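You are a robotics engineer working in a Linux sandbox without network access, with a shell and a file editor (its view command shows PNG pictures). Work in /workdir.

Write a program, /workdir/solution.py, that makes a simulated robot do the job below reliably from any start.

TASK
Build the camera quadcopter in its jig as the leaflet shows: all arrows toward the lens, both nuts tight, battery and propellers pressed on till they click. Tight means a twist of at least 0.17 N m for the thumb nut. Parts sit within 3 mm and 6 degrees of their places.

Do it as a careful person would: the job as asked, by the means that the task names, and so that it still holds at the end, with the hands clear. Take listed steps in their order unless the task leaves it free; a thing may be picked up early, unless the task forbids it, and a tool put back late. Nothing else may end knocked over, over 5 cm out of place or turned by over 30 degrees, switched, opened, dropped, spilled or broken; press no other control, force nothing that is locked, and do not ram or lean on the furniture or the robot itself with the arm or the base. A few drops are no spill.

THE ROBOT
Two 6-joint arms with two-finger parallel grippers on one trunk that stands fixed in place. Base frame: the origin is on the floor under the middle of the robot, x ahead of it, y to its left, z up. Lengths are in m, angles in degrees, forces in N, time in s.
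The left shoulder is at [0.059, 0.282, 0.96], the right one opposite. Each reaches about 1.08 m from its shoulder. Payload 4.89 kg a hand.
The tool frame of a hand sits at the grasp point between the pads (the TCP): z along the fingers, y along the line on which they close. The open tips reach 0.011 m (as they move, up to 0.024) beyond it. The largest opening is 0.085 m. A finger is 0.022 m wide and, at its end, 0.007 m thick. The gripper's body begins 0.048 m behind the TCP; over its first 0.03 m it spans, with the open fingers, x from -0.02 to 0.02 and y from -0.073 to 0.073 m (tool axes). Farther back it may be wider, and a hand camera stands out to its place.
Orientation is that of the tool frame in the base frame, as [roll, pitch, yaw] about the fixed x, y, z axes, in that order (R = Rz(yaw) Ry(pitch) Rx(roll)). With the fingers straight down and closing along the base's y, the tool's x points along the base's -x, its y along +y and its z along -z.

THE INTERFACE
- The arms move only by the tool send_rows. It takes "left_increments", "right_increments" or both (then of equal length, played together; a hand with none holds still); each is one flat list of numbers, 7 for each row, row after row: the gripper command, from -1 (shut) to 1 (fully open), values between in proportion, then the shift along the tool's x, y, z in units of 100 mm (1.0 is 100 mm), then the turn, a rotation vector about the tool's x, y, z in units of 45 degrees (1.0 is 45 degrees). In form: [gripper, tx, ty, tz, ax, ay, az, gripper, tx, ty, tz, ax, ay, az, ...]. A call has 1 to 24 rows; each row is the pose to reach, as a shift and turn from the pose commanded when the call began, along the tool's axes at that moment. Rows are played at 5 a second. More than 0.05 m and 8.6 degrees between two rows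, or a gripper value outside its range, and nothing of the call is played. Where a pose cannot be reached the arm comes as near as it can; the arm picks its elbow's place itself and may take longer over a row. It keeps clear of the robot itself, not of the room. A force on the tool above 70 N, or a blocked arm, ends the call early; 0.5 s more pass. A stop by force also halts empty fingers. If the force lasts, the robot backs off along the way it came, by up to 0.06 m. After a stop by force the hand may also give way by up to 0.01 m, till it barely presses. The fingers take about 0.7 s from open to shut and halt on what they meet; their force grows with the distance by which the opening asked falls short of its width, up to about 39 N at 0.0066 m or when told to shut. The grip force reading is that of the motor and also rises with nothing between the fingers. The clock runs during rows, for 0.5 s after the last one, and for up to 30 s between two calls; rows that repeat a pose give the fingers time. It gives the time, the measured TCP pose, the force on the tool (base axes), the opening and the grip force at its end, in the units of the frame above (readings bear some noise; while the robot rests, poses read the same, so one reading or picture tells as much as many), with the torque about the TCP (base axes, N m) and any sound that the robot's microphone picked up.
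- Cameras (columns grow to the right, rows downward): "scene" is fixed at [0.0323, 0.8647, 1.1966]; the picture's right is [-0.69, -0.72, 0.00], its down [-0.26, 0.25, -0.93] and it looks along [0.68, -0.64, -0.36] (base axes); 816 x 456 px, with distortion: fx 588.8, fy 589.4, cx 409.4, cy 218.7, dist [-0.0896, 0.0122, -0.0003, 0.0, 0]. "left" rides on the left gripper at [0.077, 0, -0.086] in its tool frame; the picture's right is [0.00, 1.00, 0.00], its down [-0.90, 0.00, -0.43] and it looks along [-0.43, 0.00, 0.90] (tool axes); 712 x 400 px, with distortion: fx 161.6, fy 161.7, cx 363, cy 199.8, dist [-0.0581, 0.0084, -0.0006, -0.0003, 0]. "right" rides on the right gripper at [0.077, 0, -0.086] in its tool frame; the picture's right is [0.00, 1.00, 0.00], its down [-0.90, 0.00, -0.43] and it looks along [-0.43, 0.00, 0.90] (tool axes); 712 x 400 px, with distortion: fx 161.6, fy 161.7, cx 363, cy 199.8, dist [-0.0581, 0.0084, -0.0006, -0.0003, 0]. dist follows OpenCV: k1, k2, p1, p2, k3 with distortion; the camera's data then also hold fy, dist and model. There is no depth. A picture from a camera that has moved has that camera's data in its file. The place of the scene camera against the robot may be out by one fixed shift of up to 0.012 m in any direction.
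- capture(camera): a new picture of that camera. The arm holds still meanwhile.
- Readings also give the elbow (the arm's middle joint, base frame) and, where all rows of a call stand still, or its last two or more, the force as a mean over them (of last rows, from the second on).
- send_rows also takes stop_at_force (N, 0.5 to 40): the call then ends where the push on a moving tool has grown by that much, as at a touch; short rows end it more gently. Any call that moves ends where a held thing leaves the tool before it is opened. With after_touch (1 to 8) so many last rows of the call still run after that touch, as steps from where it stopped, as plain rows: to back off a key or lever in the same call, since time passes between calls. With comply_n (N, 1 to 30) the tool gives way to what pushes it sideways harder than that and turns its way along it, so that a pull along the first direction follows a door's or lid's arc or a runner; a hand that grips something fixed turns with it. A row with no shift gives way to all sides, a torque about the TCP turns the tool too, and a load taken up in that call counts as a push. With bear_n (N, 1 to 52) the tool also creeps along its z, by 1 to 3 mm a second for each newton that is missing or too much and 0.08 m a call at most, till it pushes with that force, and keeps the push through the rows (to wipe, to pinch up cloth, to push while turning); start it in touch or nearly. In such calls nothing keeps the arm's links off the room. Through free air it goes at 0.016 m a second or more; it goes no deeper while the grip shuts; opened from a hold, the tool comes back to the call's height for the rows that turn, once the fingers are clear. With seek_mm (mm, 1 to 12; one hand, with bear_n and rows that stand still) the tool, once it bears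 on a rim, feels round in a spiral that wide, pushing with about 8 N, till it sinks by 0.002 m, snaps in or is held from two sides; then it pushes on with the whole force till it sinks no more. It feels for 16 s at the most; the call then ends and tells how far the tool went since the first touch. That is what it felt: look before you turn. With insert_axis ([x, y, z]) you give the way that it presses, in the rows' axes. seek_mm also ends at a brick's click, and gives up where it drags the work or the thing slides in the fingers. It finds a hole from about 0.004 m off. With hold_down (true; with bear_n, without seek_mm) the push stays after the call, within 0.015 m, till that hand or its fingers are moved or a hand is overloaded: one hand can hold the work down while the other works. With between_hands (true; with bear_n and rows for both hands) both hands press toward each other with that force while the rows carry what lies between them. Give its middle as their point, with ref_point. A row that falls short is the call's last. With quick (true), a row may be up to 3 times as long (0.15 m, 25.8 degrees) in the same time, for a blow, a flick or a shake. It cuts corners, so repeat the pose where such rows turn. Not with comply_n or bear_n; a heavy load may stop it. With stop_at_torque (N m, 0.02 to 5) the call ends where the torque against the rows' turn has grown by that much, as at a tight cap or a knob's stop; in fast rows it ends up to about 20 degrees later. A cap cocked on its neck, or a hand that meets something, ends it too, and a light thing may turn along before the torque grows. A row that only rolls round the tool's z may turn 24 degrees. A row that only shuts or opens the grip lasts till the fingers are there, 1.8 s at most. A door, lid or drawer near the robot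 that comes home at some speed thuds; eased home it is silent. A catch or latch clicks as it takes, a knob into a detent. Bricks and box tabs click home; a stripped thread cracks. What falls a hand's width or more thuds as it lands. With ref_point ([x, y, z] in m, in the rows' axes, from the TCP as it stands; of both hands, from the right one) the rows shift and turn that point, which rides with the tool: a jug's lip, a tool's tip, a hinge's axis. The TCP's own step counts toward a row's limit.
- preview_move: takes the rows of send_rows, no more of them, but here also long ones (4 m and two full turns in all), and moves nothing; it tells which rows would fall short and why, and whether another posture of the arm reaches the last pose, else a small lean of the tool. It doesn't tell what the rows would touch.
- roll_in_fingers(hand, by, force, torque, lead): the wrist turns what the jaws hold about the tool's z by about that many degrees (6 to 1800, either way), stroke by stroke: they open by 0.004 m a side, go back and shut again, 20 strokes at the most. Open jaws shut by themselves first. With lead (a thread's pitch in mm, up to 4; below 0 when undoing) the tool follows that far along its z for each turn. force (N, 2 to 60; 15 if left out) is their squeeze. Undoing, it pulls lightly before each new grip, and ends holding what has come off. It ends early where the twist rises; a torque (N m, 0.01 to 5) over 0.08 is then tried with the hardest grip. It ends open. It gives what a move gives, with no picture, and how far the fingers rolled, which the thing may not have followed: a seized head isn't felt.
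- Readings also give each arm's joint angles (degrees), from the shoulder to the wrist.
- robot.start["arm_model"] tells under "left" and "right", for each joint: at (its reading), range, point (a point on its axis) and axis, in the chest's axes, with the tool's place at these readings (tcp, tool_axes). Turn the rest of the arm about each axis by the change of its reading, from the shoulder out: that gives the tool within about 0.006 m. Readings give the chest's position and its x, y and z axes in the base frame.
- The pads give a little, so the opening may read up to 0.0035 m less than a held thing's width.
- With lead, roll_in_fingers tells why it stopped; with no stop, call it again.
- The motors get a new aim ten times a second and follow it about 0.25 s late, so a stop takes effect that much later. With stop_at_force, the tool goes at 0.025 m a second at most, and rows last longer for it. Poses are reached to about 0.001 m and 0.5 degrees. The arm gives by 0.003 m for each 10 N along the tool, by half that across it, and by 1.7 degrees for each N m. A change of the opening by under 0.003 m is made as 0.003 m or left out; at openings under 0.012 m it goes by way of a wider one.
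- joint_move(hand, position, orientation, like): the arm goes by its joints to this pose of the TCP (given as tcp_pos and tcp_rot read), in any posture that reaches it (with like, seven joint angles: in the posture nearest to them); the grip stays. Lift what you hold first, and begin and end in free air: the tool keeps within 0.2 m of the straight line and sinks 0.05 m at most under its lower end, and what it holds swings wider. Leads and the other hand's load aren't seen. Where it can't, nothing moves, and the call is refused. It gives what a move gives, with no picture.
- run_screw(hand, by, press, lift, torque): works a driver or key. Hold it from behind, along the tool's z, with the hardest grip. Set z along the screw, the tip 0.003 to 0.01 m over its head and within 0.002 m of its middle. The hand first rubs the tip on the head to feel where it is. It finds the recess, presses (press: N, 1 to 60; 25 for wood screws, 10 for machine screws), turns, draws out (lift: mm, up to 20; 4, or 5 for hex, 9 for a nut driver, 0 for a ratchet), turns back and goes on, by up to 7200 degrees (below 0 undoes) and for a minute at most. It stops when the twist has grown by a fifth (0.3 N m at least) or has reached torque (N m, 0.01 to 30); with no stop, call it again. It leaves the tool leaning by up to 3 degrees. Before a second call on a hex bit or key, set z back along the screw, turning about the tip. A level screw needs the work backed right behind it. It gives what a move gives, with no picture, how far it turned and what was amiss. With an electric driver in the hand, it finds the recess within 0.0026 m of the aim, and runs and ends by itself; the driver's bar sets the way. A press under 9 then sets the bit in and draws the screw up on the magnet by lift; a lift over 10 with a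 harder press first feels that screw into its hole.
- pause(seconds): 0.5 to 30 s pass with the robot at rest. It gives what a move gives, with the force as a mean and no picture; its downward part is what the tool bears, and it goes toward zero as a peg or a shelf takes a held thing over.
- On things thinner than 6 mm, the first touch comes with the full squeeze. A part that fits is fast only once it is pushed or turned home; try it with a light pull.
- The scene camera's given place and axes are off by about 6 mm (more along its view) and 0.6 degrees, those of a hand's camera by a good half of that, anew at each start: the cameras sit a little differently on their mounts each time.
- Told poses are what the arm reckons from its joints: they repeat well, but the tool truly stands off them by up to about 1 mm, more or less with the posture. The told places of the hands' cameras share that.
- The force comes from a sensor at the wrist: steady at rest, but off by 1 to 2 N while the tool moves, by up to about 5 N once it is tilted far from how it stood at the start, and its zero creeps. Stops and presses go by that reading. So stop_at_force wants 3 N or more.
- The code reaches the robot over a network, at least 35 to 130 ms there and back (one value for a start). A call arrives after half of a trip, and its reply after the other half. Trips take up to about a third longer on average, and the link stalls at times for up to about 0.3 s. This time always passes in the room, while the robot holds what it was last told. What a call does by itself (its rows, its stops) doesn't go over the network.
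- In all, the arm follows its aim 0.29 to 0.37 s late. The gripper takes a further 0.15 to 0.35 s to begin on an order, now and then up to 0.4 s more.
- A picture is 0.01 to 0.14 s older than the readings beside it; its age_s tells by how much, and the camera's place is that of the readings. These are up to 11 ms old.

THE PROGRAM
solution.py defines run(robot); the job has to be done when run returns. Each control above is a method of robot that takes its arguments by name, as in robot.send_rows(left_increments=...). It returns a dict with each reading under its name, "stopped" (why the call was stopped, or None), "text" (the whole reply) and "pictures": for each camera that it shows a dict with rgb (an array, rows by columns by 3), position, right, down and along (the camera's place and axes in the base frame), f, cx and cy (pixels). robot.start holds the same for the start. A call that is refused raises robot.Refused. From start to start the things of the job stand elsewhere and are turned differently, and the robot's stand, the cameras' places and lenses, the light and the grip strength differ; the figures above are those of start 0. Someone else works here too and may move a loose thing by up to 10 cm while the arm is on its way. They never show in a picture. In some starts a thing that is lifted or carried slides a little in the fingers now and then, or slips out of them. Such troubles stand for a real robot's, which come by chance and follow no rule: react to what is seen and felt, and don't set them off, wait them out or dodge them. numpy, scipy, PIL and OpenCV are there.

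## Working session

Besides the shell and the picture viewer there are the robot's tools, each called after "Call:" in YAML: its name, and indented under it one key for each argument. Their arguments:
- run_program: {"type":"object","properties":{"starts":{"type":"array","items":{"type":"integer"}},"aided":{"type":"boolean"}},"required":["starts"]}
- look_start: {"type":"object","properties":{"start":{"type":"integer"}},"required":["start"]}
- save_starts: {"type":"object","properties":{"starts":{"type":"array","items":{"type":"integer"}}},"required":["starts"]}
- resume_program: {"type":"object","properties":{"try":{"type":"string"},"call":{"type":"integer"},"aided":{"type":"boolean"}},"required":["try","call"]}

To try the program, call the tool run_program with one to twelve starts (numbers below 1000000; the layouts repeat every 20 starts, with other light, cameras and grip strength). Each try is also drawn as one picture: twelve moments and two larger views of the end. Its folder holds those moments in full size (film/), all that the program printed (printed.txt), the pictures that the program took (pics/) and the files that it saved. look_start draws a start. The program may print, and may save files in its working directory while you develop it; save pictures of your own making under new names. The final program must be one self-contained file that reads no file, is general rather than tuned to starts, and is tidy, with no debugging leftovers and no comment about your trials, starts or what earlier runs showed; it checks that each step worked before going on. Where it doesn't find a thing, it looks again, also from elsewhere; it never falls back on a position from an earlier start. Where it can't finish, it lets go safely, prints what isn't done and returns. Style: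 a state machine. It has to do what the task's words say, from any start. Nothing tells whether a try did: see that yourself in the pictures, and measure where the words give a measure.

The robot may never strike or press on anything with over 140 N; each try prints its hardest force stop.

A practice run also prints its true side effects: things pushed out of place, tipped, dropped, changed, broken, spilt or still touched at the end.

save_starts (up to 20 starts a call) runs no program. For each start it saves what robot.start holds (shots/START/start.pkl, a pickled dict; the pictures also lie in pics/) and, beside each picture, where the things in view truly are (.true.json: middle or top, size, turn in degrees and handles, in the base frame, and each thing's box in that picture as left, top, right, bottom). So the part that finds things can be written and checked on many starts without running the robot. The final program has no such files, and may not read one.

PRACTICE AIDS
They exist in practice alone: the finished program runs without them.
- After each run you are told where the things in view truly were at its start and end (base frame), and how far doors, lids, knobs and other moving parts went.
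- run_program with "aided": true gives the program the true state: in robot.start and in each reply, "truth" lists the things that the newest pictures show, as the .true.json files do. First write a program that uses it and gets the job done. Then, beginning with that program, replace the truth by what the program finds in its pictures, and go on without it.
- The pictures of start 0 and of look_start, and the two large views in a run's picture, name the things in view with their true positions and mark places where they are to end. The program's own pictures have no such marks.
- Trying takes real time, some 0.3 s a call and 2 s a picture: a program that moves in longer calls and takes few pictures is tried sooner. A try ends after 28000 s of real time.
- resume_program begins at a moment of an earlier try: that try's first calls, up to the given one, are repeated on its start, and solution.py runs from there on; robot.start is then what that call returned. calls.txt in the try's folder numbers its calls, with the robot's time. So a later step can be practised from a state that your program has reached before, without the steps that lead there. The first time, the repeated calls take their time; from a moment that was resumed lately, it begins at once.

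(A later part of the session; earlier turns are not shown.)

```bash
cd /workdir; cat dev/src/a_geometry.py dev/src/b_solids.py dev/src/c_hand_shape.py
```

```text
import functools
import itertools

import cv2
import numpy as np
from scipy import ndimage
from scipy.spatial import ConvexHull
from scipy.spatial.transform import Rotation

MM = 0.001
X, Y, Z = np.eye(3)


# ---------------------------------------------------------------- geometry

def unit(v):
    v = np.asarray(v, float)
    return v / np.maximum(np.linalg.norm(v, axis=-1, keepdims=True), 1e-12)


def turn(axis, degrees):
    return Rotation.from_rotvec(unit(axis) * np.radians(degrees)).as_matrix()


def rotvec(rotation):
    return Rotation.from_matrix(rotation).as_rotvec()


def frame(rotation=None, origin=(0, 0, 0)):
    pose = np.eye(4)
    if rotation is not None:
        pose[:3, :3] = rotation
    pose[:3, 3] = origin
    return pose


def inverse(pose):
    return frame(pose[:3, :3].T, -pose[:3, :3].T @ pose[:3, 3])


def apply(pose, points):
    return np.asarray(points) @ pose[:3, :3].T + pose[:3, 3]


def shifted(pose, by):
    return frame(pose[:3, :3], pose[:3, 3] + by)


def nudged(pose, step):
    """The pose after a shift (step[:3]) and a turn about its own origin (step[3:])."""
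    return frame(Rotation.from_rotvec(step[3:]).as_matrix() @ pose[:3, :3], pose[:3, 3] + step[:3])


def difference(pose, start):
    """The step that nudges start into pose."""
    return np.r_[pose[:3, 3] - start[:3, 3], rotvec(pose[:3, :3] @ start[:3, :3].T)]


def angle_between(a, b):
    return float(np.degrees(np.arccos(np.clip(unit(a) @ unit(b), -1, 1))))


def align(a, b):
    """The smallest rotation that takes direction a to direction b."""
    axis = np.cross(unit(a), unit(b))
    if np.linalg.norm(axis) < 1e-9:
        axis = np.cross(a, X if abs(unit(a)[0]) < 0.9 else Y)
    return turn(axis, angle_between(a, b))


def heading(pose):
    return float(np.degrees(np.arctan2(pose[1, 0], pose[0, 0])))


def wrap(degrees):
    return (degrees + 180) % 360 - 180
from a_geometry import *  # DEV


# ---------------------------------------------------------------- solids that models are made of

class Solid:
    """A convex piece of a model, with the edges that a picture can show of it."""

    def __init__(self, vertices, colour, side_colour=None, axis=Z, bevel=0.0):
        self.vertices, self.colour, self.axis, self.bevel = vertices, colour, axis, bevel
        self.side_colour = side_colour or colour
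        planes = ConvexHull(vertices).equations
        self.planes = planes[np.unique(np.round(planes * [1e3, 1e3, 1e3, 1e6]), axis=0, return_index=True)[1]]
        self.face_kind = np.rint(self.planes[:, :3] @ axis).astype(int)
        self.low, self.high = vertices.min(0), vertices.max(0)
        self.centre = (self.low + self.high) / 2
        self.radius = np.linalg.norm(vertices - self.centre, axis=1).max()
        self.rims = np.zeros((0, 12))
        self.wall = None
        self.is_mark = False

    def hit(self, eye, rays):
        """Distance along each unit ray to this solid (inf where it misses), and the face met."""
        slope = rays @ self.planes[:, :3].T
        height = self.planes[:, :3] @ eye + self.planes[:, 3]
        slope[np.abs(slope) < 1e-12] = 1e-12
        crossing = -height / slope
        entry = np.where(slope < 0, crossing, -np.inf)
        face = entry.argmax(1)
        near = entry[np.arange(len(rays)), face]
        far = np.where(slope > 0, crossing, np.inf).min(1)
        return np.where((near < far) & (near > 0), near, np.inf), self.face_kind[face]

    def gap(self, points):
        """A lower bound of each point's distance from this solid, below zero inside it."""
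        return (points @ self.planes[:, :3].T + self.planes[:, 3]).max(1)

    def edges(self, eye):
        """Rows of point, tangent and the two faces' normals: the rims and the wall's outline."""
        if self.wall is None:
            return self.rims
        outline, low, high, place = self.wall
        spot = apply(inverse(place), eye)[:2]
        ahead, spokes = outline.mean(0) - spot, outline - spot
        bearing = np.arctan2(ahead[0] * spokes[:, 1] - ahead[1] * spokes[:, 0], spokes @ ahead)
        if np.ptp(bearing) > np.pi * 0.9:
            return self.rims
        count = max(1, int((high - low) / (1.2 * MM)))
        levels = low + (np.arange(count) + 0.5) / count * (high - low)
        points = np.array([[*outline[i], z] for i in (bearing.argmin(), bearing.argmax()) for z in levels])
        rows = np.zeros((len(points), 12))
        rows[:, :3], rows[:, 3:6] = apply(place, points), self.axis
        return np.vstack([self.rims, rows])


def spaced(outline, step):
    """Evenly spaced points along a closed outline, with the direction at each."""
    sides = np.roll(outline, -1, 0) - outline
    ends = np.cumsum(np.linalg.norm(sides, axis=1))
    count = max(12, int(ends[-1] / step))
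    along = (np.arange(count) + 0.5) / count * ends[-1]
    index = np.searchsorted(ends, along)
    direction = unit(sides[index])
    return outline[index] + sides[index] - direction * (ends[index] - along)[:, None], direction


def prism(outline, low, high, colour, side_colour=None, edges="tbw", bevel=0.0, place=None, step=1.5):
    """An anticlockwise outline drawn up along z (mm). edges: t(op rim), b(ottom rim), w(all)."""
    outline, low, high = np.asarray(outline, float) * MM, low * MM, high * MM
    place = np.eye(4) if place is None else place
    coarse = cv2.approxPolyDP((outline / MM).astype(np.float32), 0.12, True)[:, 0].astype(float) * MM
    corners = np.array([[x, y, z] for x, y in coarse for z in (low, high)])
    solid = Solid(apply(place, corners), colour, side_colour, place[:3, 2], bevel * MM)
    points, direction = spaced(outline, step * MM)
    for letter, level, up in (("t", high, 1), ("b", low, -1)):
        if letter in edges:
            rows = np.zeros((len(points), 4, 3))
            rows[:, 0, :2], rows[:, 0, 2], rows[:, 1, :2] = points, level, direction
            rows[:, 2, :2], rows[:, 3, 2] = direction[:, ::-1] * [1, -1], up
            rows = rows @ place[:3, :3].T
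            rows[:, 0] += place[:3, 3]
            solid.rims = np.vstack([solid.rims, rows.reshape(-1, 12)])
    if "w" in edges:
        solid.wall = outline, low, high, place
    return solid


def circle(x, y, radius):
    angles = np.linspace(0, 2 * np.pi, 48, endpoint=False)
    return np.c_[x + radius * np.cos(angles), y + radius * np.sin(angles)]


def oblong(x0, x1, y0, y1, corner=0.0):
    (x0, x1), (y0, y1) = sorted((x0, x1)), sorted((y0, y1))
    centres = [(x1 - corner, y1 - corner), (x0 + corner, y1 - corner),
               (x0 + corner, y0 + corner), (x1 - corner, y0 + corner)]
    sweep = np.linspace(0, np.pi / 2, 6 if corner else 1)
    return np.array([[x + corner * np.cos(a), y + corner * np.sin(a)]
                     for i, (x, y) in enumerate(centres) for a in sweep + i * np.pi / 2])


def mark(outline, level, colour, facing=1, edges=True, place=None):
    """Something flat on a face: print, or the mouth of a hole."""
    low, high = sorted((level, level + 0.03 * facing))
    solid = prism(outline, low, high, colour, edges="tb"[facing < 0] if edges else "", place=place, step=0.9)
    solid.is_mark = True
    return solid


def arrow(tail, neck, tip, stem, head, level):
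    return [mark(oblong(tail, neck + 0.3, -stem, stem), level, "white"),
            mark([(neck, -head), (tip, 0), (neck, head)], level, "white")]


def lump(points, colour):
    return Solid(np.asarray(points, float) * MM, colour)


class Model:
    """A rigid thing, made of convex solids."""

    def __init__(self, solids):
        self.solids = solids
        self.bulk = [s for s in solids if not s.is_mark]
        self.vertices = np.vstack([s.vertices for s in self.bulk])
        self.centres = np.array([s.centre for s in solids])
        self.radii = np.array([s.radius for s in solids])
        self.centre = (self.vertices.min(0) + self.vertices.max(0)) / 2
        self.radius = np.linalg.norm(self.vertices - self.centre, axis=1).max()
        self.two_tone = np.array([s.is_mark or s.colour != s.side_colour for s in solids])
        self.palette = np.array([[s.colour, s.side_colour, s.colour] for s in solids] + [[""] * 3])

    def cast(self, eye, rays):
        """For unit rays in the model's frame: distance, solid (-1: none) and kind of face met first."""
        depth = np.full(len(rays), np.inf)
        which, face = np.full(len(rays), -1), np.zeros(len(rays), int)
        offsets = self.centres - eye
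        close = (offsets ** 2).sum(1) - (rays @ offsets.T) ** 2 < self.radii ** 2
        for i in np.flatnonzero(close.any(0)):
            rows = np.flatnonzero(close[:, i])
            distance, kind = self.solids[i].hit(eye, rays[rows])
            nearer = distance < depth[rows]
            rows = rows[nearer]
            depth[rows], which[rows], face[rows] = distance[nearer], i, kind[nearer]
        return depth, which, face

    def colours(self, which, face):
        return self.palette[which, face + 1]

    def edges(self, eye):
        """All edge rows as seen from the eye, and the solid that each belongs to."""
        rows = [s.edges(eye) for s in self.solids]
        return np.vstack(rows), np.repeat(np.arange(len(rows)), [len(r) for r in rows])

    def gap(self, points):
        """A lower bound of each point's distance from the model."""
        return np.min([s.gap(points) for s in self.bulk], axis=0)

    def nearest(self, points, enough):
        """The least gap between the model and any of the points, counted up to enough."""
        least = enough
        for solid in self.bulk if len(points) else ():
            close = points[((points > solid.low - max(least, 0)) & (points < solid.high + max(least, 0))).all(1)]
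            least = min(least, solid.gap(close).min(initial=least))
        return least

    def skin(self):
        """Points all over the model's surface."""
        step = max(2 * MM, self.radius / 45)
        points = []
        for solid in self.bulk:
            for a, b, c in solid.vertices[ConvexHull(solid.vertices).simplices]:
                count = int(np.linalg.norm([b - a, c - b, a - c], axis=1).max() / step * 1.5) + 1
                i, j = np.triu_indices(count + 1)
                points.append(a + np.outer(i, b - a) / count + np.outer(count - j, c - a) / count)
        points = np.vstack(points)
        return points[np.unique(np.round(points / step), axis=0, return_index=True)[1]]
from b_solids import *  # DEV


# ---------------------------------------------------------------- the shape of a hand

FULL_OPENING = 85 * MM
DOWN = np.diag([-1.0, 1.0, -1.0])
CAMERA = frame(turn(Y, -25.5) @ turn(Z, 90), (77 * MM, 0, -86 * MM))


def tip_reach(opening):
    """How far the fingertips stand beyond the TCP at this opening."""
    return (11 + 57 * (np.sqrt(1 - ((opening / MM / 2 - 5.1) / 57) ** 2) - 0.755)) * MM


@functools.lru_cache(maxsize=None)
def hand_shape(millimetres):
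    """The gripper and its camera in the tool frame, at an opening in whole millimetres."""
    w, tip = millimetres / 2, tip_reach(millimetres * MM) / MM
    swing = np.radians(46) * (1 - millimetres / 85)
    crank = np.array([30.6 + 32 * np.cos(swing - 0.13), -83.5 + 32 * np.sin(swing - 0.13)])
    sections = [(11.2, [(w, tip), (w + 7.5, tip), (w + 8.5, tip - 18), (w + 8.5, tip - 38), (w, tip - 38)]),
                (8.5, [(w + 7, tip - 9), (w + 12, tip - 13), (w + 15, tip - 40), (w + 7, tip - 40)]),
                (14, [(w + 1, tip - 39), (w + 13, tip - 37), (w + 30, tip - 45), (w + 32, tip - 54), (w + 1, tip - 50)]),
                (14, [(w + 32, tip - 49), (w + 10, tip - 49), crank + (8, 2), crank + (3, -8), (25, -90)]),
                (20, [(w + 1, tip - 41), (w + 12, tip - 39), (w + 15, tip - 46), (21, -80), (6, -80)])]
    solids = [lump([(x, side * y, z) for x in (-half, half) for y, z in outline], "hand")
              for side in (-1, 1) for half, outline in sections]
    solids.append(lump([(x * i, y * j, z) for i in (-1, 1) for j in (-1, 1)
                        for x, y, z in ((20, 24, -48), (26, 34, -78), (38, 42, -105))], "hand"))
    return Model(solids)


WRIST = Model([prism(circle(0, 0, 45), -300, -100, "hand", edges=""),
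               lump([(x, y, z) for x in (35, 98) for y in (-22, 22) for z in (-125, -80)], "hand")])
```

```bash
cd /workdir; cat dev/src/c_models.py dev/src/d_edges.py
```

```text
from c_hand_shape import *  # DEV


# ---------------------------------------------------------------- the kit (mm; +x toward the lens, +z up)

CORNERS = [(1, 1), (-1, 1), (-1, -1), (1, -1)]
STUD, MOTOR = 44, 110


def pin(x, y, radius, low, high):
    return prism(circle(x, y, radius)[::6], low, high, "metal", edges="")


def jig_model():
    solids = [prism(oblong(-100, 100, -100, 100, 12.4), 0, 6, "grey", step=6),
              prism(oblong(-60, 84, -32.5, 32.5), 6, 14, "grey", edges=""),
              prism(oblong(-56, 80, -28.3, 28.3, 5), 14, 18, "dark", edges="t", step=3),
              *arrow(58.2, 65.6, 74, 2.55, 7.1, 18)]
    for side in (-1, 1):
        solids += [prism(oblong(x0, x1, 28.5 * side, 32.5 * side), 14, 21, "grey", edges="")
                   for x0, x1 in ((51, 79), (-60, -48))]
        solids += [prism(oblong(12 + 68.3 * side, 12 + 72.3 * side, -21, 21), 14, 21, "grey", edges=""),
                   pin(STUD * side, 0, 3, 18, 72)]
    for i, j in CORNERS:
        solids.append(prism(circle(77.78 * i, 77.78 * j, 14), 6, 18, "white", step=2))
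        solids += [pin(r * i * 0.7071, r * j * 0.7071, 2.3, 18, 27.5) for r in (20, 36)]
    return Model(solids)


def arm_model():
    return Model([prism(oblong(13.3, 100, -7.9, 7.9, 1.5), 0, 10.3, "dark", bevel=0.4),
                  prism(circle(MOTOR, 0, 15.5), 0, 10.3, "dark", bevel=0.4),
                  prism(circle(MOTOR, 0, 14.7), 10.3, 27.5, "dark", edges="tw"),
                  prism(oblong(52.4, 59.6, -8.45, 8.45), 9.7, 11.1, "white", edges="t", step=1),
                  mark(circle(20, 0, 2.55), 10.3, "hole"), mark(circle(36, 0, 2.55), 10.3, "hole"),
                  pin(MOTOR, 0, 13, 27.5, 29), pin(MOTOR, 0, 5, 29, 31), pin(MOTOR, 0, 2.5, 31, 44)])


def clamp_model():
    walls = [oblong(53, 79.1, 10.7, 13.3), oblong(53, 79.1, -13.3, -10.7),
             oblong(53, 55.6, -13.3, 13.3), oblong(76.5, 79.1, -13.3, 13.3)]
    return Model([prism(oblong(-56, 80, -28.1, 28.1, 6.5), 0, 3, "grey", "metal", edges="t", step=2),
                  *[mark(circle(STUD * side, 0, 3.15), 3, "hole") for side in (-1, 1)],
                  *[prism(wall, 3, 11.2, "blue", bevel=0.5) for wall in walls],
                  *[pin(15.25 * i, 15.25 * j, 1.65, 3, 24) for i, j in CORNERS]])


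def board_model(colour):
    return Model([prism(oblong(-20.1, 20.1, -20.1, 20.1, 3.5), 0, 9.3, colour, bevel=0.3),
                  *[mark(circle(15.25 * i, 15.25 * j, 1.85), 9.3, "hole") for i, j in CORNERS],
                  *arrow(-3.9, 3.7, 12.7, 2.8, 7.7, 9.3)])


def camera_model():
    lens = frame(turn(Y, 90), (0, 0, 13.7 * MM))
    return Model([prism(oblong(-9.75, 9.75, -9.8, 9.8, 1.2), 0, 22, "dark", bevel=1, step=1),
                  prism(circle(0, 0, 5), 9.75, 13.8, "dark", place=lens, edges="w"),
                  prism(circle(0, 0, 6.5), 13.8, 20.1, "dark", place=lens, bevel=0.5, step=1)])


def ring_model(radius, height, bore, colour, edges):
    return Model([prism(circle(0, 0, radius), 0, height, colour, edges=edges, bevel=0.3, step=1),
                  mark(circle(0, 0, bore), height, "hole"), mark(circle(0, 0, bore), 0, "hole", facing=-1)])


def deck_model():
    solids = [prism(oblong(-56, 73.6, -18.2, 18.2, 6), 0, 3.2, "dark", step=2, bevel=0.3),
              *arrow(59.1, 64.4, 71.1, 2.1, 6, 3.2)]
    for side in (-1, 1):
        solids += [mark(circle(STUD * side, 0, 3.2), 3.2, "hole"),
                   prism(oblong(-17.6, 17.6, 15.2 * side, 18.3 * side), 3.2, 11.2, "blue", bevel=0.7),
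                   prism(oblong(29.5 * side, 32.6 * side, -10.8, 10.8), 3.2, 7, "blue", bevel=0.7)]
    return Model(solids)


def battery_model():
    return Model([prism(oblong(-24.5, 24.5, -14.6, 14.6), 0, 22.7, "yellow", bevel=1),
                  *[prism(oblong(24.5 * side, 28.2 * side, -14.6, 14.6), 0, 22.7, "dark", bevel=1) for side in (-1, 1)]])


def propeller_model(colour, hand):
    # Along a blade: the radius, then how far aside and how high its leading and its trailing edge lie.
    stations = [(6.5, 3.3, 6.7, -2.6, 3.3), (12, 4.9, 7.1, -3.9, 3.2), (18, 7.2, 7.6, -5.8, 2.8), (25, 8.2, 7.6, -6.9, 2.5),
                (33, 7.6, 7.2, -6.5, 3), (41, 6.2, 6.4, -5.4, 3.7), (47, 4.4, 5.9, -4.1, 4.3), (51.3, 1, 5, -1, 5)]
    solids = [prism(circle(0, 0, 7), 0, 13, colour, step=1),
              mark(circle(0, 0, 2.55), 13, "hole"), mark(circle(0, 0, 2.55), 0, "hole", facing=-1)]
    for side in (-1, 1):
        chords = np.array([[(r * side, y1 * side * hand, z1), (r * side, y2 * side * hand, z2)]
                           for r, y1, z1, y2, z2 in stations])
        for inner, outer in itertools.pairwise(chords):
            piece = lump([point + lift * Z for point in (*inner, *outer) for lift in (-0.3, 0.3)], colour)
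            piece.rims = np.array([np.r_[(a + (b - a) * share) * MM, unit(b - a), np.zeros(6)]
                                   for a, b in zip(inner, outer) for share in (1 / 6, 1 / 2, 5 / 6)])
            solids.append(piece)
    return Model(solids)


def tray_model(length, width, height, pins=(), rails=()):
    return Model([prism(oblong(-length, length, -width, width), 0, height, "pink", step=5, bevel=0.5),
                  *[pin(x, y, 2.5, height, 15) for x, y in pins],
                  *[prism(oblong(-70, 70, y - 5, y + 5), height, 13, "pink", edges="") for y in rails]])


def leaflet_model():
    sheet = lump([(x, y, z) for y in (-208, 208) for x, z in ((0, 0), (-110, 250), (-200, 0))], "white")
    sheet.rims = np.array([np.r_[0, y * MM, 0, Y, np.zeros(6)] for y in range(-204, 205, 6)])
    return Model([sheet])


JIG, LEAFLET = jig_model(), leaflet_model()
TRAYS = [tray_model(114, 33.7, 8, pins=[(x, 0) for x in (-84, -28, 28, 84)]),
         tray_model(44.7, 44.7, 8, pins=[(28 * i, 28 * j) for i, j in CORNERS]),
         tray_model(74, 74, 4, rails=(-35, 35))]
from c_hand_shape import *  # DEV


# ---------------------------------------------------------------- pictures, and edges in them

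# For each colour, the mix of red, green and blue that falls on leaving a patch of it.
FADES = {"dark": (-1, -1, -1), "hole": (-1, -1, -1), "white": (1, 1, 1), "green": (-1.5, 2, -0.7),
         "orange": (1.5, -0.9, -1), "red": (1.2, -1.5, -0.4), "purple": (0.3, -1.5, 1.2), "blue": (-1.6, 0, 1.2),
         "yellow": (0.9, 0.5, -1.9), "pink": (1.2, -1.6, 0.6), "grey": (-1, 0, 1.2)}

# Each colour against the table top's, in logarithms: lightness and its spread; red less green, yellow less blue,
# and their spread along and across the line from the table's colour.
TINTS = {"table": (-0.1, 0.25, 0, 0, 0.045, 0.045), "grey": (-0.05, 0.25, -0.11, -0.22, 0.05, 0.04),
         "dark": (-1.2, 0.35, -0.07, -0.15, 0.11, 0.09), "white": (0.4, 0.15, -0.09, -0.15, 0.05, 0.05),
         "pink": (-0.1, 0.3, 0.2, -0.1, 0.05, 0.05), "blue": (-0.7, 0.4, -0.45, -0.8, 0.2, 0.1),
         "purple": (-0.8, 0.4, 0.25, -0.7, 0.22, 0.11), "red": (-1.0, 0.4, 1.05, 0.53, 0.33, 0.14),
         "orange": (-0.5, 0.4, 0.5, 0.8, 0.25, 0.1), "yellow": (-0.4, 0.4, 0.12, 0.75, 0.25, 0.08),
         "green": (-0.6, 0.45, -0.7, 0.09, 0.22, 0.11)}
TINT_AXES = np.array([(1 / 3, 1 / 3, 1 / 3), (1, -1, 0), (0.5, 0.5, -1)])
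TINT_LOW, TINT_STEP, TINT_SHAPE = np.array([-1.6, -1.0, -1.2]), np.array([0.1, 0.025, 0.025]), (24, 100, 100)


def tint_table():
    """For each colour, its chance at each cell of the space of tints."""
    light, red, yellow = (np.indices(TINT_SHAPE).reshape(3, -1).T * TINT_STEP + TINT_LOW).T
    likelihoods = []
    for level, spread, a, b, along, across in TINTS.values():
        cos, sin = unit([a + 1e-9, b])
        distance = (((light - level) / spread) ** 2 + (((red - a) * cos + (yellow - b) * sin) / along) ** 2
                    + (((yellow - b) * cos - (red - a) * sin) / across) ** 2)
        likelihoods.append((1 + distance / 8) ** -6)
    chances = dict(zip(TINTS, (likelihoods / (np.sum(likelihoods, axis=0) + 0.003)).astype(np.float32)))
    grey, dark, white = chances["grey"], chances["dark"], chances["white"]
    return dict(chances, grey=grey + 0.8 * white, dark=dark + 0.25 * grey, white=white + 0.3 * grey,
                hole=1 / (1 + np.exp(4 * (light + 0.8))).astype(np.float32),
                metal=1 - chances["table"] - chances["pink"] - chances["green"])


CHANCES = tint_table()


class View:
    """One picture of a hand's camera, with the camera's pose and lens."""

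    def __init__(self, picture, tool, mount):
        self.rgb = picture["rgb"]  # DEV
        self.smooth = cv2.GaussianBlur(np.asarray(picture["rgb"], np.float32), (0, 0), 0.6)
        self.tool = tool
        self.focal = np.array([picture["f"], picture.get("fy", picture["f"])])
        self.middle = np.array([picture["cx"], picture["cy"]])
        self.lens = np.asarray(picture.get("dist", np.zeros(5)), float)
        self.size = np.array(self.smooth.shape[1::-1])
        self.screens, self.tints = [], None
        self.remount(mount)

    def remount(self, mount):
        self.pose = self.tool @ CAMERA @ mount
        self.eye = self.pose[:3, 3]

    def project(self, points):
        """Pixels of points in the base frame; far outside the picture for those behind the camera."""
        local = (points - self.eye) @ self.pose[:3, :3]
        depth = np.maximum(local[..., 2], 1e-4)
        x, y = np.clip(local[..., 0] / depth, -4, 4), np.clip(local[..., 1] / depth, -4, 4)
        k1, k2, p1, p2, k3 = self.lens
        r2 = x * x + y * y
        swell = 1 + r2 * (k1 + r2 * (k2 + r2 * k3))
        return np.stack([x * swell + 2 * p1 * x * y + p2 * (r2 + 2 * x * x),
                         y * swell + 2 * p2 * x * y + p1 * (r2 + 2 * y * y)], -1) * self.focal + self.middle

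    def rays(self, pixels):
        matrix = np.array([[self.focal[0], 0, self.middle[0]], [0, self.focal[1], self.middle[1]], [0, 0, 1]])
        flat = cv2.undistortPointsIter(np.asarray(pixels, float).reshape(-1, 1, 2), matrix, self.lens,
                                       None, None, (cv2.TERM_CRITERIA_COUNT, 20, 0))[:, 0]
        return unit(np.c_[flat, np.ones(len(flat))]) @ self.pose[:3, :3].T

    def balance(self, jig):
        """Tell each pixel's tint from the colour of the table round the jig."""
        spots = np.array([(x, y, 0) for x in np.arange(-0.15, 0.22, 0.015) for y in np.arange(-0.55, 0.55, 0.015)])
        spots = apply(jig, spots[np.abs(spots).max(1) > 0.11])
        spots = spots[self.open(self.project(spots))]
        nearest = spots[np.argsort(np.linalg.norm(spots - self.eye, axis=1))[:700]]
        tints = cv2.transform(cv2.log(self.smooth + 6), TINT_AXES)
        samples = sample(tints, self.project(nearest)[None])[0] if len(nearest) > 50 else tints[20:200:9, ::9].reshape(-1, 3)
        alike = np.linalg.norm(samples[:, None, 1:] - samples[::5, 1:], axis=2) < 0.035
        tints -= np.median(samples[alike[:, (alike.sum(0) * np.exp(6 * samples[::5, 2].clip(max=0.2))).argmax()]], axis=0)
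        cells = np.clip(np.rint((tints - TINT_LOW) / TINT_STEP), 0, np.array(TINT_SHAPE) - 1).astype(np.int32)
        self.tints = (cells[..., 0] * TINT_SHAPE[1] + cells[..., 1]) * TINT_SHAPE[2] + cells[..., 2]
        return self

    def tint_at(self, pixels):
        column, row = np.moveaxis(np.clip(np.rint(pixels), 0, self.size - 1).astype(int), -1, 0)
        return self.tints[row, column]

    def open(self, pixels):
        """Which pixels lie in the part of the picture that the fingers never cover."""
        return self.inside(pixels) & (pixels[..., 1] < self.middle[1] + 0.07 * self.focal[1])

    def inside(self, pixels, margin=0):
        return ((pixels >= margin) & (pixels <= self.size - 1 - margin)).all(-1)

    def hidden(self, points, screens=()):
        """Which points lie behind the hand itself or behind one of the (model, pose) screens."""
        offsets = points - self.eye
        distance = np.linalg.norm(offsets, axis=1)
        rays = offsets / distance[:, None]
        covered = np.zeros(len(points), bool)
        for model, pose in [*self.screens, *screens]:
            to_centre = apply(pose, model.centre) - self.eye
            rows = np.flatnonzero(to_centre @ to_centre - (rays @ to_centre) ** 2 < model.radius ** 2)
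            if len(rows):
                depth = model.cast(apply(inverse(pose), self.eye), rays[rows] @ pose[:3, :3])[0]
                covered[rows] |= depth < distance[rows] - 0.7 * MM
        return covered


def sample(image, pixels):
    """Bilinear samples of an image at an array (rows by columns by 2) of pixels."""
    return cv2.remap(image, pixels.astype(np.float32), None, cv2.INTER_LINEAR, borderMode=cv2.BORDER_REPLICATE)


class Outline:
    """The edges that a model at a pose should show in a view, as points with a way across each."""

    def __init__(self, view, model, pose, screens=(), stride=1):
        eye = apply(inverse(pose), view.eye)
        rows, owner = model.edges(eye)
        facing = ((rows[:, 6:].reshape(-1, 2, 3) * (eye - rows[:, None, :3])).sum(2) > 0).sum(1)
        shown = (facing == 1) | ((facing == 2) & model.two_tone[owner]) | ~rows[:, 6:].any(1)
        self.index = np.flatnonzero(shown)[::stride]
        points, tangent, wall, cap = rows[self.index].reshape(-1, 4, 3).transpose(1, 0, 2)
        owner = owner[self.index]
        across = unit(np.cross(points - eye, tangent))
        across *= np.where((across * (wall + cap)).sum(1) < 0, -1, 1)[:, None]
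        shares = (across * wall).sum(1), (across * cap).sum(1)
        rounding = np.array([s.bevel for s in model.solids])[owner] * (shares[0] + shares[1] - 1)
        points = points - across * np.where((shares[0] > 0) & (shares[1] > 0), rounding, 0)[:, None]

        pixels = view.project(apply(pose, points))
        along = view.project(apply(pose, points + tangent * MM * 0.1)) - pixels
        normal = unit(along[:, ::-1] * [1, -1])
        gain = ((view.project(apply(pose, points + across * MM * 0.1)) - pixels) * normal).sum(1) / (MM * 0.1)
        normal *= np.sign(gain)[:, None]
        gain = np.maximum(np.abs(gain), 1.0)

        probes = points + across * (np.array([-2.2, -0.9, 0.9, 2.2])[:, None] / gain)[..., None]
        depth, which, face = (a.reshape(4, -1) for a in model.cast(eye, unit(probes - eye).reshape(-1, 3)))
        colour = model.colours(which, face)
        flip = (which[1] != owner) | ((which[2] == owner) & (face[2] != 0))
        depth, which, face, colour = (np.where(flip, a[::-1], a) for a in (depth, which, face, colour))
        sign = np.where(flip, -1.0, 1.0)[:, None]
        distance = np.linalg.norm(points - eye, axis=1)
        keep = ((which[1] == owner) & (colour[1] != colour[2]) & np.isin(colour[1], list(FADES))
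                & ((depth[2] > distance - 4 / gain) | (which[2] == owner)) & view.inside(pixels, 4))
        keep[keep] &= ~view.hidden(apply(pose, probes[0][keep]), screens)
        keep[keep] &= ~view.hidden(apply(pose, probes[3][keep]), screens)
        lone = ((colour[0] == colour[1]) & (face[0] == face[1]) & (colour[3] == colour[2]) & (face[3] == face[2]))

        self.view, self.index = view, self.index[keep]
        self.points, self.pixels = apply(pose, points[keep]), pixels[keep]
        self.normal = (normal * sign)[keep]
        self.slope = (across * sign * gain[:, None])[keep] @ pose[:3, :3].T
        self.colour, self.beyond = colour[1][keep], colour[2][keep]
        self.trust = (np.where(lone, 1.0, 0.3) * np.minimum(1, np.linalg.norm(along, axis=1) * 10))[keep]
        self.offset = self.weight = np.zeros(len(self.points))

    def measure(self, reach):
        """Find each edge in the picture within reach pixels: sets offset (pixels) and weight."""
        if not len(self.points):
            return self
        steps = np.arange(-np.ceil(reach) - 2, np.ceil(reach) + 2.1, 0.5)
        spots = self.pixels[:, None] + self.normal[:, None] * steps[:, None]
        sideways = self.normal[:, None, ::-1] * [0.8, -0.8]
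        profile = sum(sample(self.view.smooth, spots + k * sideways) for k in (-1, 0, 1)) / 3
        drop = profile[:, :-2] - profile[:, 2:]
        wide = profile[:, :-6] - profile[:, 6:]
        drop, steps = drop[:, 2:-2], steps[3:-3]
        fade = unit([FADES[c] for c in self.colour])
        polarity = np.clip(np.einsum("nkc,nc->nk", unit(wide), fade) * 4 + 0.3, 0, 1)
        strength = np.linalg.norm(drop, axis=2)
        peaks = np.zeros(strength.shape, bool)
        peaks[:, 1:-1] = (strength[:, 1:-1] >= strength[:, :-2]) & (strength[:, 1:-1] >= strength[:, 2:])
        likeness = self.likeness(spots[:, :-6], spots[:, 6:])
        merit = np.sqrt(strength) * (0.25 + likeness) * polarity * peaks * np.exp(-0.5 * (steps / reach) ** 2)
        rows, best = np.arange(len(merit)), np.clip(merit.argmax(1), 1, len(steps) - 2)
        before, at, after = (strength[rows, best + k] for k in (-1, 0, 1))
        self.offset = steps[best] + 0.25 * np.clip((after - before) / np.maximum(2 * at - before - after, 1e-6), -1, 1)
        clarity = np.clip((at - 2.5) / 9, 0, 1) * polarity[rows, best] * (merit[rows, best] > 0)
        self.weight = self.trust * clarity * np.minimum(1, 0.4 + 1.5 * likeness[rows, best])
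        return self

    def likeness(self, inner, outer):
        """How much more the inner pixels have each edge's colour than the outer ones."""
        likeness = np.full(inner.shape[:-1], 0.5)
        for colour in set(self.colour) if self.view.tints is not None else ():
            rows = self.colour == colour
            inside, outside = (CHANCES[colour][self.view.tint_at(pixels[rows])] for pixels in (inner, outer))
            likeness[rows] = inside * (1 - outside)
        return likeness

    def jacobian(self, about):
        return np.c_[self.slope, np.cross(self.points - about, self.slope)]


def robust_step(jacobian, offset, weight, scale, stiffness, pull):
    """The step that best explains the offsets, outliers aside, against a prior; and its information."""
    step = np.zeros(jacobian.shape[1])
    for widen in (3, 2, 1.4, 1, 1):
        kept = weight / (1 + ((offset - jacobian @ step) / (scale * widen)) ** 2) ** 2
        information = (jacobian.T * kept) @ jacobian + stiffness
        step = np.linalg.solve(information, jacobian.T @ (kept * offset) + stiffness @ pull)
    return step, information


def fit(model, pose, views, reaches=(4, 2.5, 1.5), spread=(10 * MM, 10), screens=(), stride=1, prior=None):
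    """The pose at which the model's edges lie on those in the views, and the outlines last measured.

    spread holds how far the pose may stray from the prior, in metres and in degrees (each one figure, or three).
    """
    prior = pose if prior is None else prior
    stiffness = np.diag(0.1 / np.r_[np.ones(3) * spread[0], np.radians(np.ones(3) * spread[1])] ** 2)
    middle = frame(origin=model.centre)
    for reach in reaches:
        outlines = [Outline(view, model, pose, screens, stride).measure(reach) for view in views]
        about = apply(pose, model.centre)
        jacobian = np.vstack([o.jacobian(about) for o in outlines])
        offset, weight = np.concatenate([o.offset for o in outlines]), np.concatenate([o.weight for o in outlines])
        step = robust_step(jacobian, offset, weight, max(0.35, reach / 4), stiffness,
                           difference(prior @ middle, pose @ middle))[0]
        pose = nudged(pose @ middle, step) @ inverse(middle)
        for outline in outlines:
            outline.offset = outline.offset - outline.jacobian(about) @ step
    return pose, outlines


def support(outlines, within=0.7):
    """The share of the expected edges that the pictures show where they should be."""
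    met = sum((np.minimum(o.weight * 2, o.trust) * np.exp(-(o.offset / within) ** 2)).sum() for o in outlines)
    return met / (sum(o.trust.sum() for o in outlines) + 5)
```

```bash
cd /workdir; cat dev/src/e_search.py dev/src/f_jig.py dev/src/g_motion.py dev/src/h_world.py
```

```text
from c_models import *  # DEV
from d_edges import *  # DEV


# ---------------------------------------------------------------- finding things on the table

class Plan:
    """Maps, as from straight above, of how likely each colour is at some height over the table."""

    def __init__(self, views, centre, half, step=2.5 * MM):
        self.views, self.step = views, step
        self.grid = plan_grid(centre, half, step)
        self.allowed = np.ones(self.grid.shape[:2], bool)
        self.sightings = functools.lru_cache(maxsize=None)(self.sightings)
        self.layer = functools.lru_cache(maxsize=None)(self.layer)

    def sightings(self, millimetres):
        """For each view: the cells it sees at this height, their tints, and how well it sees them."""
        result = []
        for view in self.views:
            drop = view.eye[2] - self.grid[0, 0, 2] - millimetres * MM
            aside = (self.grid[..., 0] - view.eye[0]) ** 2 + (self.grid[..., 1] - view.eye[1]) ** 2
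            cells = np.flatnonzero(aside < (1.7 * drop) ** 2)
            pixels = view.project(self.grid.reshape(-1, 3)[cells] + millimetres * MM * Z)
            seen = view.open(pixels)
            cells = cells[seen]
            result.append((cells, view.tint_at(pixels[seen]), (1 + aside.ravel()[cells] / drop ** 2) ** -3 / drop))
        return result

    def layer(self, colour, millimetres):
        total, weights = np.zeros(self.allowed.size), np.full(self.allowed.size, 1e-3)
        for cells, tints, weight in self.sightings(millimetres):
            total[cells] += CHANCES[colour][tints] * weight
            weights[cells] += weight
        return (total / weights).reshape(self.allowed.shape).astype(np.float32)

    def peaks(self, model, rest, lift, count, period=360):
        """The best (match, pose) pairs for a model that lies turned by rest, lift millimetres over the table."""
        pose, layers = stencil(model, tuple(rest.ravel()), self.step)
        size = len(layers[0][2])
        yaws = np.linspace(0, period, max(1, int(np.radians(period) * model.radius / (2 * self.step))), endpoint=False)
        best, best_yaw = np.zeros(self.allowed.shape, np.float32), np.zeros(self.allowed.shape)
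        for yaw in yaws:
            spin = cv2.getRotationMatrix2D((size // 2, size // 2), -yaw, 1)
            match = sum(cv2.filter2D(self.layer(colour, 6 * round((height + lift) / 6)), -1,
                                     cv2.warpAffine(mask, spin, (size, size)), borderType=cv2.BORDER_CONSTANT)
                        for colour, height, mask in layers)
            better = match > best
            best[better], best_yaw[better] = match[better], yaw
        tops = np.argwhere((best == ndimage.maximum_filter(best, 5)) & (best > 0.12) & self.allowed)
        tops = sorted(map(tuple, tops), key=lambda cell: -best[cell])[:count]
        return [(best[cell], frame(turn(Z, best_yaw[cell]), self.grid[cell] + lift * MM * Z) @ pose) for cell in tops]


def plan_grid(centre, half, step):
    """A grid of level points: rows run along y, columns along x."""
    xs, ys = (np.arange(-np.ceil(h / step), np.ceil(h / step) + 1) * step for h in np.ones(2) * half)
    return np.stack([*np.meshgrid(xs, ys), np.zeros((len(ys), len(xs)))], -1) + centre


def lying(model, rotation):
    """The pose of a model turned so, centred over the origin and standing on z = 0."""
    corners = model.vertices @ rotation.T
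    return frame(rotation, np.r_[-(rotation @ model.centre)[:2], -corners[:, 2].min()])


@functools.lru_cache(maxsize=None)
def stencil(model, rest, step):
    """The model's look from above: for each colour its height and a mask that favours it and shuns its rim."""
    pose = lying(model, np.reshape(rest, (3, 3)))
    grid = plan_grid(np.zeros(3), model.radius + 8 * MM, step)
    fine = cv2.resize(grid, None, fx=3, fy=3)
    eye = 5 * Z
    depth, which, face = model.cast(apply(inverse(pose), eye), unit(fine - eye).reshape(-1, 3) @ pose[:3, :3])
    colours = model.colours(which, face).reshape(fine.shape[:2])
    layers = []
    for colour in set(colours.ravel()) - {""}:
        patch = colours == colour
        away = ndimage.distance_transform_edt(~patch) * step / 3
        rim = (away > 1.5 * MM) & (away < 6 * MM)
        mask = cv2.resize((patch / patch.sum() - 0.7 * rim / rim.sum()).astype(np.float32), grid.shape[:2], interpolation=cv2.INTER_AREA)
        layers.append((colour, (eye[2] - np.median(depth[patch.ravel()])) / MM, 9 * mask, np.sqrt(patch.sum())))
    layers = [layer for layer in layers if layer[3] > 0.2 * max(other[3] for other in layers)]
    total = sum(layer[3] for layer in layers)
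    return pose, [(colour, height, mask * np.float32(share / total)) for colour, height, mask, share in layers]


def best_views(views, point, count):
    """The views that show a point best."""
    shown = [view for view in views if view.open(view.project(point))]
    return sorted(shown, key=lambda view: np.linalg.norm((view.eye - point) * [1.3, 1.3, 1]))[:count]


def quality(outlines):
    """How well a fitted model agrees with the pictures, in its edges and in its colours."""
    alike = sum(o.trust @ o.likeness(o.pixels - 1.5 * o.normal, o.pixels + 1.5 * o.normal) for o in outlines)
    return float(np.sqrt(support(outlines, 0.9) * alike / (sum(o.trust.sum() for o in outlines) + 5)))
from c_models import *  # DEV
from e_search import *  # DEV


# ---------------------------------------------------------------- finding the jig, and the cameras' true mounts

def find_jig(views):
    """The pose of the jig, by the pattern of its dark base plate and light pads, and how well it matches."""
    step = 4 * MM
    patch = plan_grid(np.zeros(3), 0.13, step)
    best = (-1, None)
    templates = []
    for yaw in range(0, 360, 6):
        x, y = (patch @ turn(Z, yaw))[..., :2].transpose(2, 0, 1) / MM
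        pads = np.hypot(abs(x) - 77.8, abs(y) - 77.8)
        plate = np.maximum(abs(x - 12) - 68, abs(y) - 28)
        layers = [(pads < 13, (pads > 15) & (pads < 22)), ((plate > 3) & (plate < 20), plate < -1)]
        templates.append((yaw, sum(light / light.sum() - dark / dark.sum() for light, dark in layers).astype(np.float32)))
    middle = np.mean([view.eye for view in views], axis=0)
    for drop in np.arange(0.2, 0.45, 0.02):
        grid = plan_grid(middle + (0.15, 0, -drop), 0.36, step)
        shade = np.mean([sample(np.log(view.smooth.sum(2) + 20), view.project(grid)) for view in views], axis=0)
        shade = np.clip(shade - cv2.GaussianBlur(shade, (0, 0), 12), -0.5, 0.4)
        for yaw, template in templates:
            _, match, _, (column, row) = cv2.minMaxLoc(cv2.matchTemplate(shade, template, cv2.TM_CCORR))
            if match > best[0]:
                spot = grid[row + len(patch) // 2, column + len(patch) // 2]
                best = match, frame(turn(Z, yaw), spot - 18 * MM * Z)
    pose, outlines = fit(JIG, best[1], views, (5, 4, 3, 2), (0.02, (0.01, 0.01, 10)))
    return pose, support(outlines, 2.5)


def calibrate(views, pose, mount, spread):
    """The jig's pose and the camera's mount that together explain views from several sides, and how well."""
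    prior = pose
    stiffness = np.diag(0.1 / np.r_[[spread] * 3, np.radians([0.1, 0.1, 5]), [4 * MM] * 3, np.radians([0.5] * 3)] ** 2)
    for reach in (8, 6, 4, 3, 2, 1.5):
        outlines = []
        for view in views:
            view.remount(mount)
            outlines.append(Outline(view, JIG, pose).measure(reach))
        jacobian = np.vstack([np.c_[o.jacobian(pose[:3, 3]),
                                    -o.jacobian(o.view.eye) @ np.kron(np.eye(2), o.view.pose[:3, :3])] for o in outlines])
        step = robust_step(jacobian, np.concatenate([o.offset for o in outlines]),
                           np.concatenate([o.weight for o in outlines]), max(0.35, reach / 4), stiffness,
                           np.r_[difference(prior, pose), difference(np.eye(4), mount)])[0]
        pose, mount = nudged(pose, step[:6]), mount @ nudged(np.eye(4), step[6:])
    for view in views:
        view.remount(mount)
    return pose, mount, support(outlines)
from c_hand_shape import *  # DEV
from d_edges import *  # DEV


# ---------------------------------------------------------------- moving a hand

class Setback(Exception):
    """A step did not work out; the job goes on from a new look."""


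class Hand:
    """One arm with its gripper and camera."""

    def __init__(self, robot, side):
        self.robot, self.side = robot, side
        chain, chest = robot.start["arm_model"][side], np.array(robot.start["chest position"])
        points, axes = np.array(chain["point"]) + chest, np.array(chain["axis"])
        self.base, self.outward = points[0], np.sign(points[0][1])
        in_plane = points - np.outer(points @ axes[1], axes[1])
        self.span = np.linalg.norm(np.diff(in_plane[2:5], axis=0), axis=1).sum()
        self.offset = (points[6] - points[0]) @ axes[1]
        self.knuckle = abs((points[6] - points[5]) @ axes[5])
        self.length = abs((chain["tcp"] + chest - points[5]) @ axes[6])
        self.mount = np.eye(4)
        self.load, self.hold = None, None
        self.read(robot.start)
        self.opening = min(self.width, FULL_OPENING)

    def read(self, reply):
        angles = reply[self.side + "_tcp_rot"]
        self.pose = frame(Rotation.from_euler("xyz", angles, degrees=True).as_matrix(), reply[self.side + "_tcp_pos"])
        self.width = reply[self.side + "_width"]
        self.force = np.array(reply[self.side + "_contact_force"])
        self.reply = reply
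        return reply

    def wrist(self, position, pointing):
        """The wrist's centre, the axis that leads to it, and how much of the arm's span is left over."""
        centre = position - self.length * pointing
        flat = (centre - self.base)[:2]
        bearing = np.arctan2(flat[1], flat[0]) - np.arcsin(np.clip(self.offset / np.linalg.norm(flat), -1, 1))
        lateral = np.array([-np.sin(bearing), np.cos(bearing), 0])
        link = unit(np.cross(pointing, lateral))
        stretch = centre - self.knuckle * link - self.base - self.offset * lateral
        return centre, link, self.span - np.linalg.norm(stretch)

    def roll(self, pose):
        """The last joint's angle at this pose."""
        link = self.wrist(pose[:3, 3], pose[:3, 2])[1]
        return np.degrees(np.arctan2(link @ pose[:3, 1], -link @ pose[:3, 0]))

    def posed(self, position, pointing, roll):
        link = self.wrist(position, pointing)[1]
        return frame(np.c_[-link, np.cross(link, pointing), pointing] @ turn(Z, roll), position)

    def reaches(self, pose, spare=5 * MM):
        centre, _, slack = self.wrist(pose[:3, 3], pose[:3, 2])
        return slack > spare and centre[0] > 0.3 and abs(self.roll(pose)) < 168

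    def glide(self, start, goal, pace):
        """Poses from start to goal, a row apart, that never wind the last joint through its stop."""
        rolls = self.roll(start), self.roll(goal)
        distance = np.linalg.norm(goal[:3, 3] - start[:3, 3])
        count = int(np.ceil(max(distance / (48 * MM), abs(rolls[1] - rolls[0]) / 8.3, 1e-6) / pace))
        while True:
            poses = [self.posed(start[:3, 3] + share * (goal[:3, 3] - start[:3, 3]),
                                unit(start[:3, 2] + share * (goal[:3, 2] - start[:3, 2])),
                                rolls[0] + share * (rolls[1] - rolls[0]))
                     for share in np.arange(1, count + 1) / count]
            turns = [np.linalg.norm(difference(b, a)[3:]) for a, b in zip([start] + poses, poses)]
            if np.degrees(max(turns)) < 8.3 * pace:
                return poses
            count += 1

    def play(self, poses, **options):
        """Send poses as rows, with the opening last asked for. Gives the last reply."""
        while poses:
            steps = [inverse(self.pose) @ pose for pose in poses[:24]]
            turns = np.cumsum([np.linalg.norm(difference(b, a)[3:]) for a, b in zip([np.eye(4)] + steps, steps)])
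            steps = steps[:max(1, int((np.degrees(turns) < 175).sum()))]
            grip = np.clip(2 * self.opening / FULL_OPENING - 1, -1, 1)
            rows = [np.r_[grip, step[:3, 3] / 0.1, np.degrees(rotvec(step[:3, :3])) / 45] for step in steps]
            increments = {self.side + "_increments": np.concatenate(rows).tolist()}
            if self.read(self.robot.send_rows(**increments, **options))["stopped"]:
                break
            poses = poses[len(steps):]
        return self.reply

    def move(self, *goals, pace=1.0, settle=1):
        """Go through free air by way of the goals."""
        poses, start = [], self.pose
        for goal in goals:
            poses += self.glide(start, goal, pace)
            start = goal
        reply = self.play(poses + [start] * settle, quick=pace > 1)
        if reply["stopped"] or np.linalg.norm(self.pose[:3, 3] - start[:3, 3]) > 6 * MM:
            raise Setback(f"the {self.side} hand did not get where it was sent: {reply['stopped']}")

    def set_opening(self, opening):
        self.opening = opening
        self.play([self.pose] * 3)

    def look(self):
        picture = self.robot.capture(camera=self.side)["pictures"][self.side]
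        view = View(picture, self.pose, self.mount)
        view.screens = [(hand_shape(int(round(min(self.width, FULL_OPENING) / MM))), self.pose)]
        RECORD.append(dict(picture, side=self.side, tool=self.pose, width=self.width, tag=list(TAG)))  # DEV
        return view
RECORD, TAG = [], []  # DEV
from c_models import *  # DEV
from g_motion import *  # DEV


# ---------------------------------------------------------------- what stands on the table, and getting about

class Thing:
    """A model at a pose."""

    def __init__(self, model, pose):
        self.model, self.pose = model, pose

    @property
    def centre(self):
        return apply(self.pose, self.model.centre)


class World:
    """The table with the jig, the parts and whatever else must not be hit."""

    def __init__(self, hands):
        self.hands = hands
        self.jig = None
        self.fixtures, self.parts = [], []

    @property
    def table(self):
        return self.jig.pose[2, 3]

    def things(self, *but):
        return [thing for thing in [self.jig, *self.fixtures, *self.parts] if thing not in but]

    def cloud(self, *but, near=None, within=np.inf):
        """Surface points of all things but those named, optionally only those near a point."""
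        points = [np.zeros((0, 3))]
        for thing in self.things(*but):
            if near is None or np.linalg.norm((thing.centre - near)[:2]) < within + thing.model.radius:
                points.append(apply(thing.pose, thing.model.skin))
        points = np.vstack(points)
        return points if near is None else points[np.linalg.norm((points - near)[:, :2], axis=1) < within]

    def room(self, bodies, cloud, enough):
        """How far the (model, pose) bodies stay from the cloud and the table, counted up to enough."""
        least = enough
        for model, pose in bodies:
            corners = apply(pose, model.vertices)
            low, high = corners.min(0), corners.max(0)
            points = cloud[cloud[:, 2] > low[2] - enough]
            points = points[((points > low - enough) & (points < high + enough)).all(1)]
            least = min(least, low[2] - self.table, model.nearest(apply(inverse(pose), points), enough))
        return least

    def bodies(self, hand, tool, opening=None):
        """The hand at this pose, with what it holds."""
        opening = max(hand.opening, min(hand.width, FULL_OPENING)) if opening is None else opening
        held = [(hand.load.model, tool @ hand.hold)] if hand.load else []
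        return [(hand_shape(int(round(opening / MM))), tool), (WRIST, tool)] + held

    def rest_pose(self, hand):
        return hand.posed(hand.base + (0.36, 0.2 * hand.outward, 0.06), -Z, 0)

    def park(self, hand):
        if np.linalg.norm(hand.pose[:3, 3] - self.rest_pose(hand)[:3, 3]) > 0.02:
            self.go(hand, self.rest_pose(hand))

    def travel(self, hand, goal, settle=1):
        """Bring a hand to the goal, with the other one out of its way."""
        for other in self.hands:
            if other is not hand:
                self.park(other)
        self.go(hand, goal, settle)

    def go(self, hand, goal, settle=1):
        cloud = self.cloud(hand.load)
        ends = [self.room(self.bodies(hand, pose), cloud, 15 * MM) for pose in (hand.pose, goal)]
        routes = [[goal]]
        for back, height in itertools.product((0, 0.05, 0.12, 0.2), (0.085, 0.14, 0.3)):
            first, last = (self.raised(hand, pose, height) for pose in (hand.pose, goal))
            aside = [self.raised(hand, shifted(pose, -back * X), height) for pose in (first, last)] if back else []
            routes.append([first, *aside, last, goal])
        for route in routes:
            poses = [pose for a, b in zip([hand.pose] + route, route) for pose in hand.glide(a, b, 0.3)]
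            margins = [min(15 * MM, *(end - MM + 0.3 * np.linalg.norm(pose[:3, 3] - at[:3, 3])
                                      for end, at in zip(ends, (hand.pose, goal)))) for pose in poses]
            if all(hand.reaches(pose, 0) and self.room(self.bodies(hand, pose), cloud, 15 * MM) >= margin
                   for pose, margin in zip(poses, margins)):
                low = min(pose[2, 3] for pose in (hand.pose, goal)) < self.table + 0.1
                return hand.move(*route, pace=1.0 if hand.load or low else 2.0, settle=settle)
        raise Setback(f"there is no clear way for the {hand.side} hand")

    def raised(self, hand, pose, height):
        """The pose lifted to this height over the table, and drawn in as far as the arm's reach demands."""
        pose = shifted(pose, Z * max(0, self.table + height - pose[2, 3]))
        roll, inward = hand.roll(pose), unit((hand.base - pose[:3, 3]) * [1, 1, 0])
        for step in np.arange(0, 0.15, 0.004):
            drawn = hand.posed(pose[:3, 3] + step * inward, pose[:3, 2], roll)
            if hand.reaches(drawn):
                return drawn
        return pose

    def viewpoint(self, hand, target, eye, like, size=0.0, give=0.3):
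        """A pose with the camera near eye and the target in clear view, turned as much like `like` as may be."""
        cloud = self.cloud(hand.load, near=eye, within=0.4 + give)
        outward = unit((eye - hand.base) * [1, 1, 0])
        options = [(abs(yaw) + 2.5 * lean + 2500 * back, back, turn(np.cross(outward, Z), lean) @ turn(Z, yaw) @ like)
                   for back in np.arange(0, give + 0.001, 0.02) for lean in (0, 8, 16, 26, 38)
                   for yaw in range(-180, 180, 30)]
        for _, back, rotation in sorted(options, key=lambda option: option[0]):
            spot = eye - back * outward
            x, y, z = (target - spot) @ rotation @ CAMERA[:3, :3]
            extent = np.degrees(size / np.linalg.norm(target - spot))
            if not (-50 + extent < np.degrees(np.arctan2(y, z)) < 4 - extent and abs(x) < z) or rotation[2, 2] > -0.65:
                continue
            tool = frame(rotation, spot - rotation @ CAMERA[:3, 3])
            if hand.reaches(tool, 10 * MM) and self.room(self.bodies(hand, tool), cloud, 0.016) > 0.015:
                return tool
        return None
```

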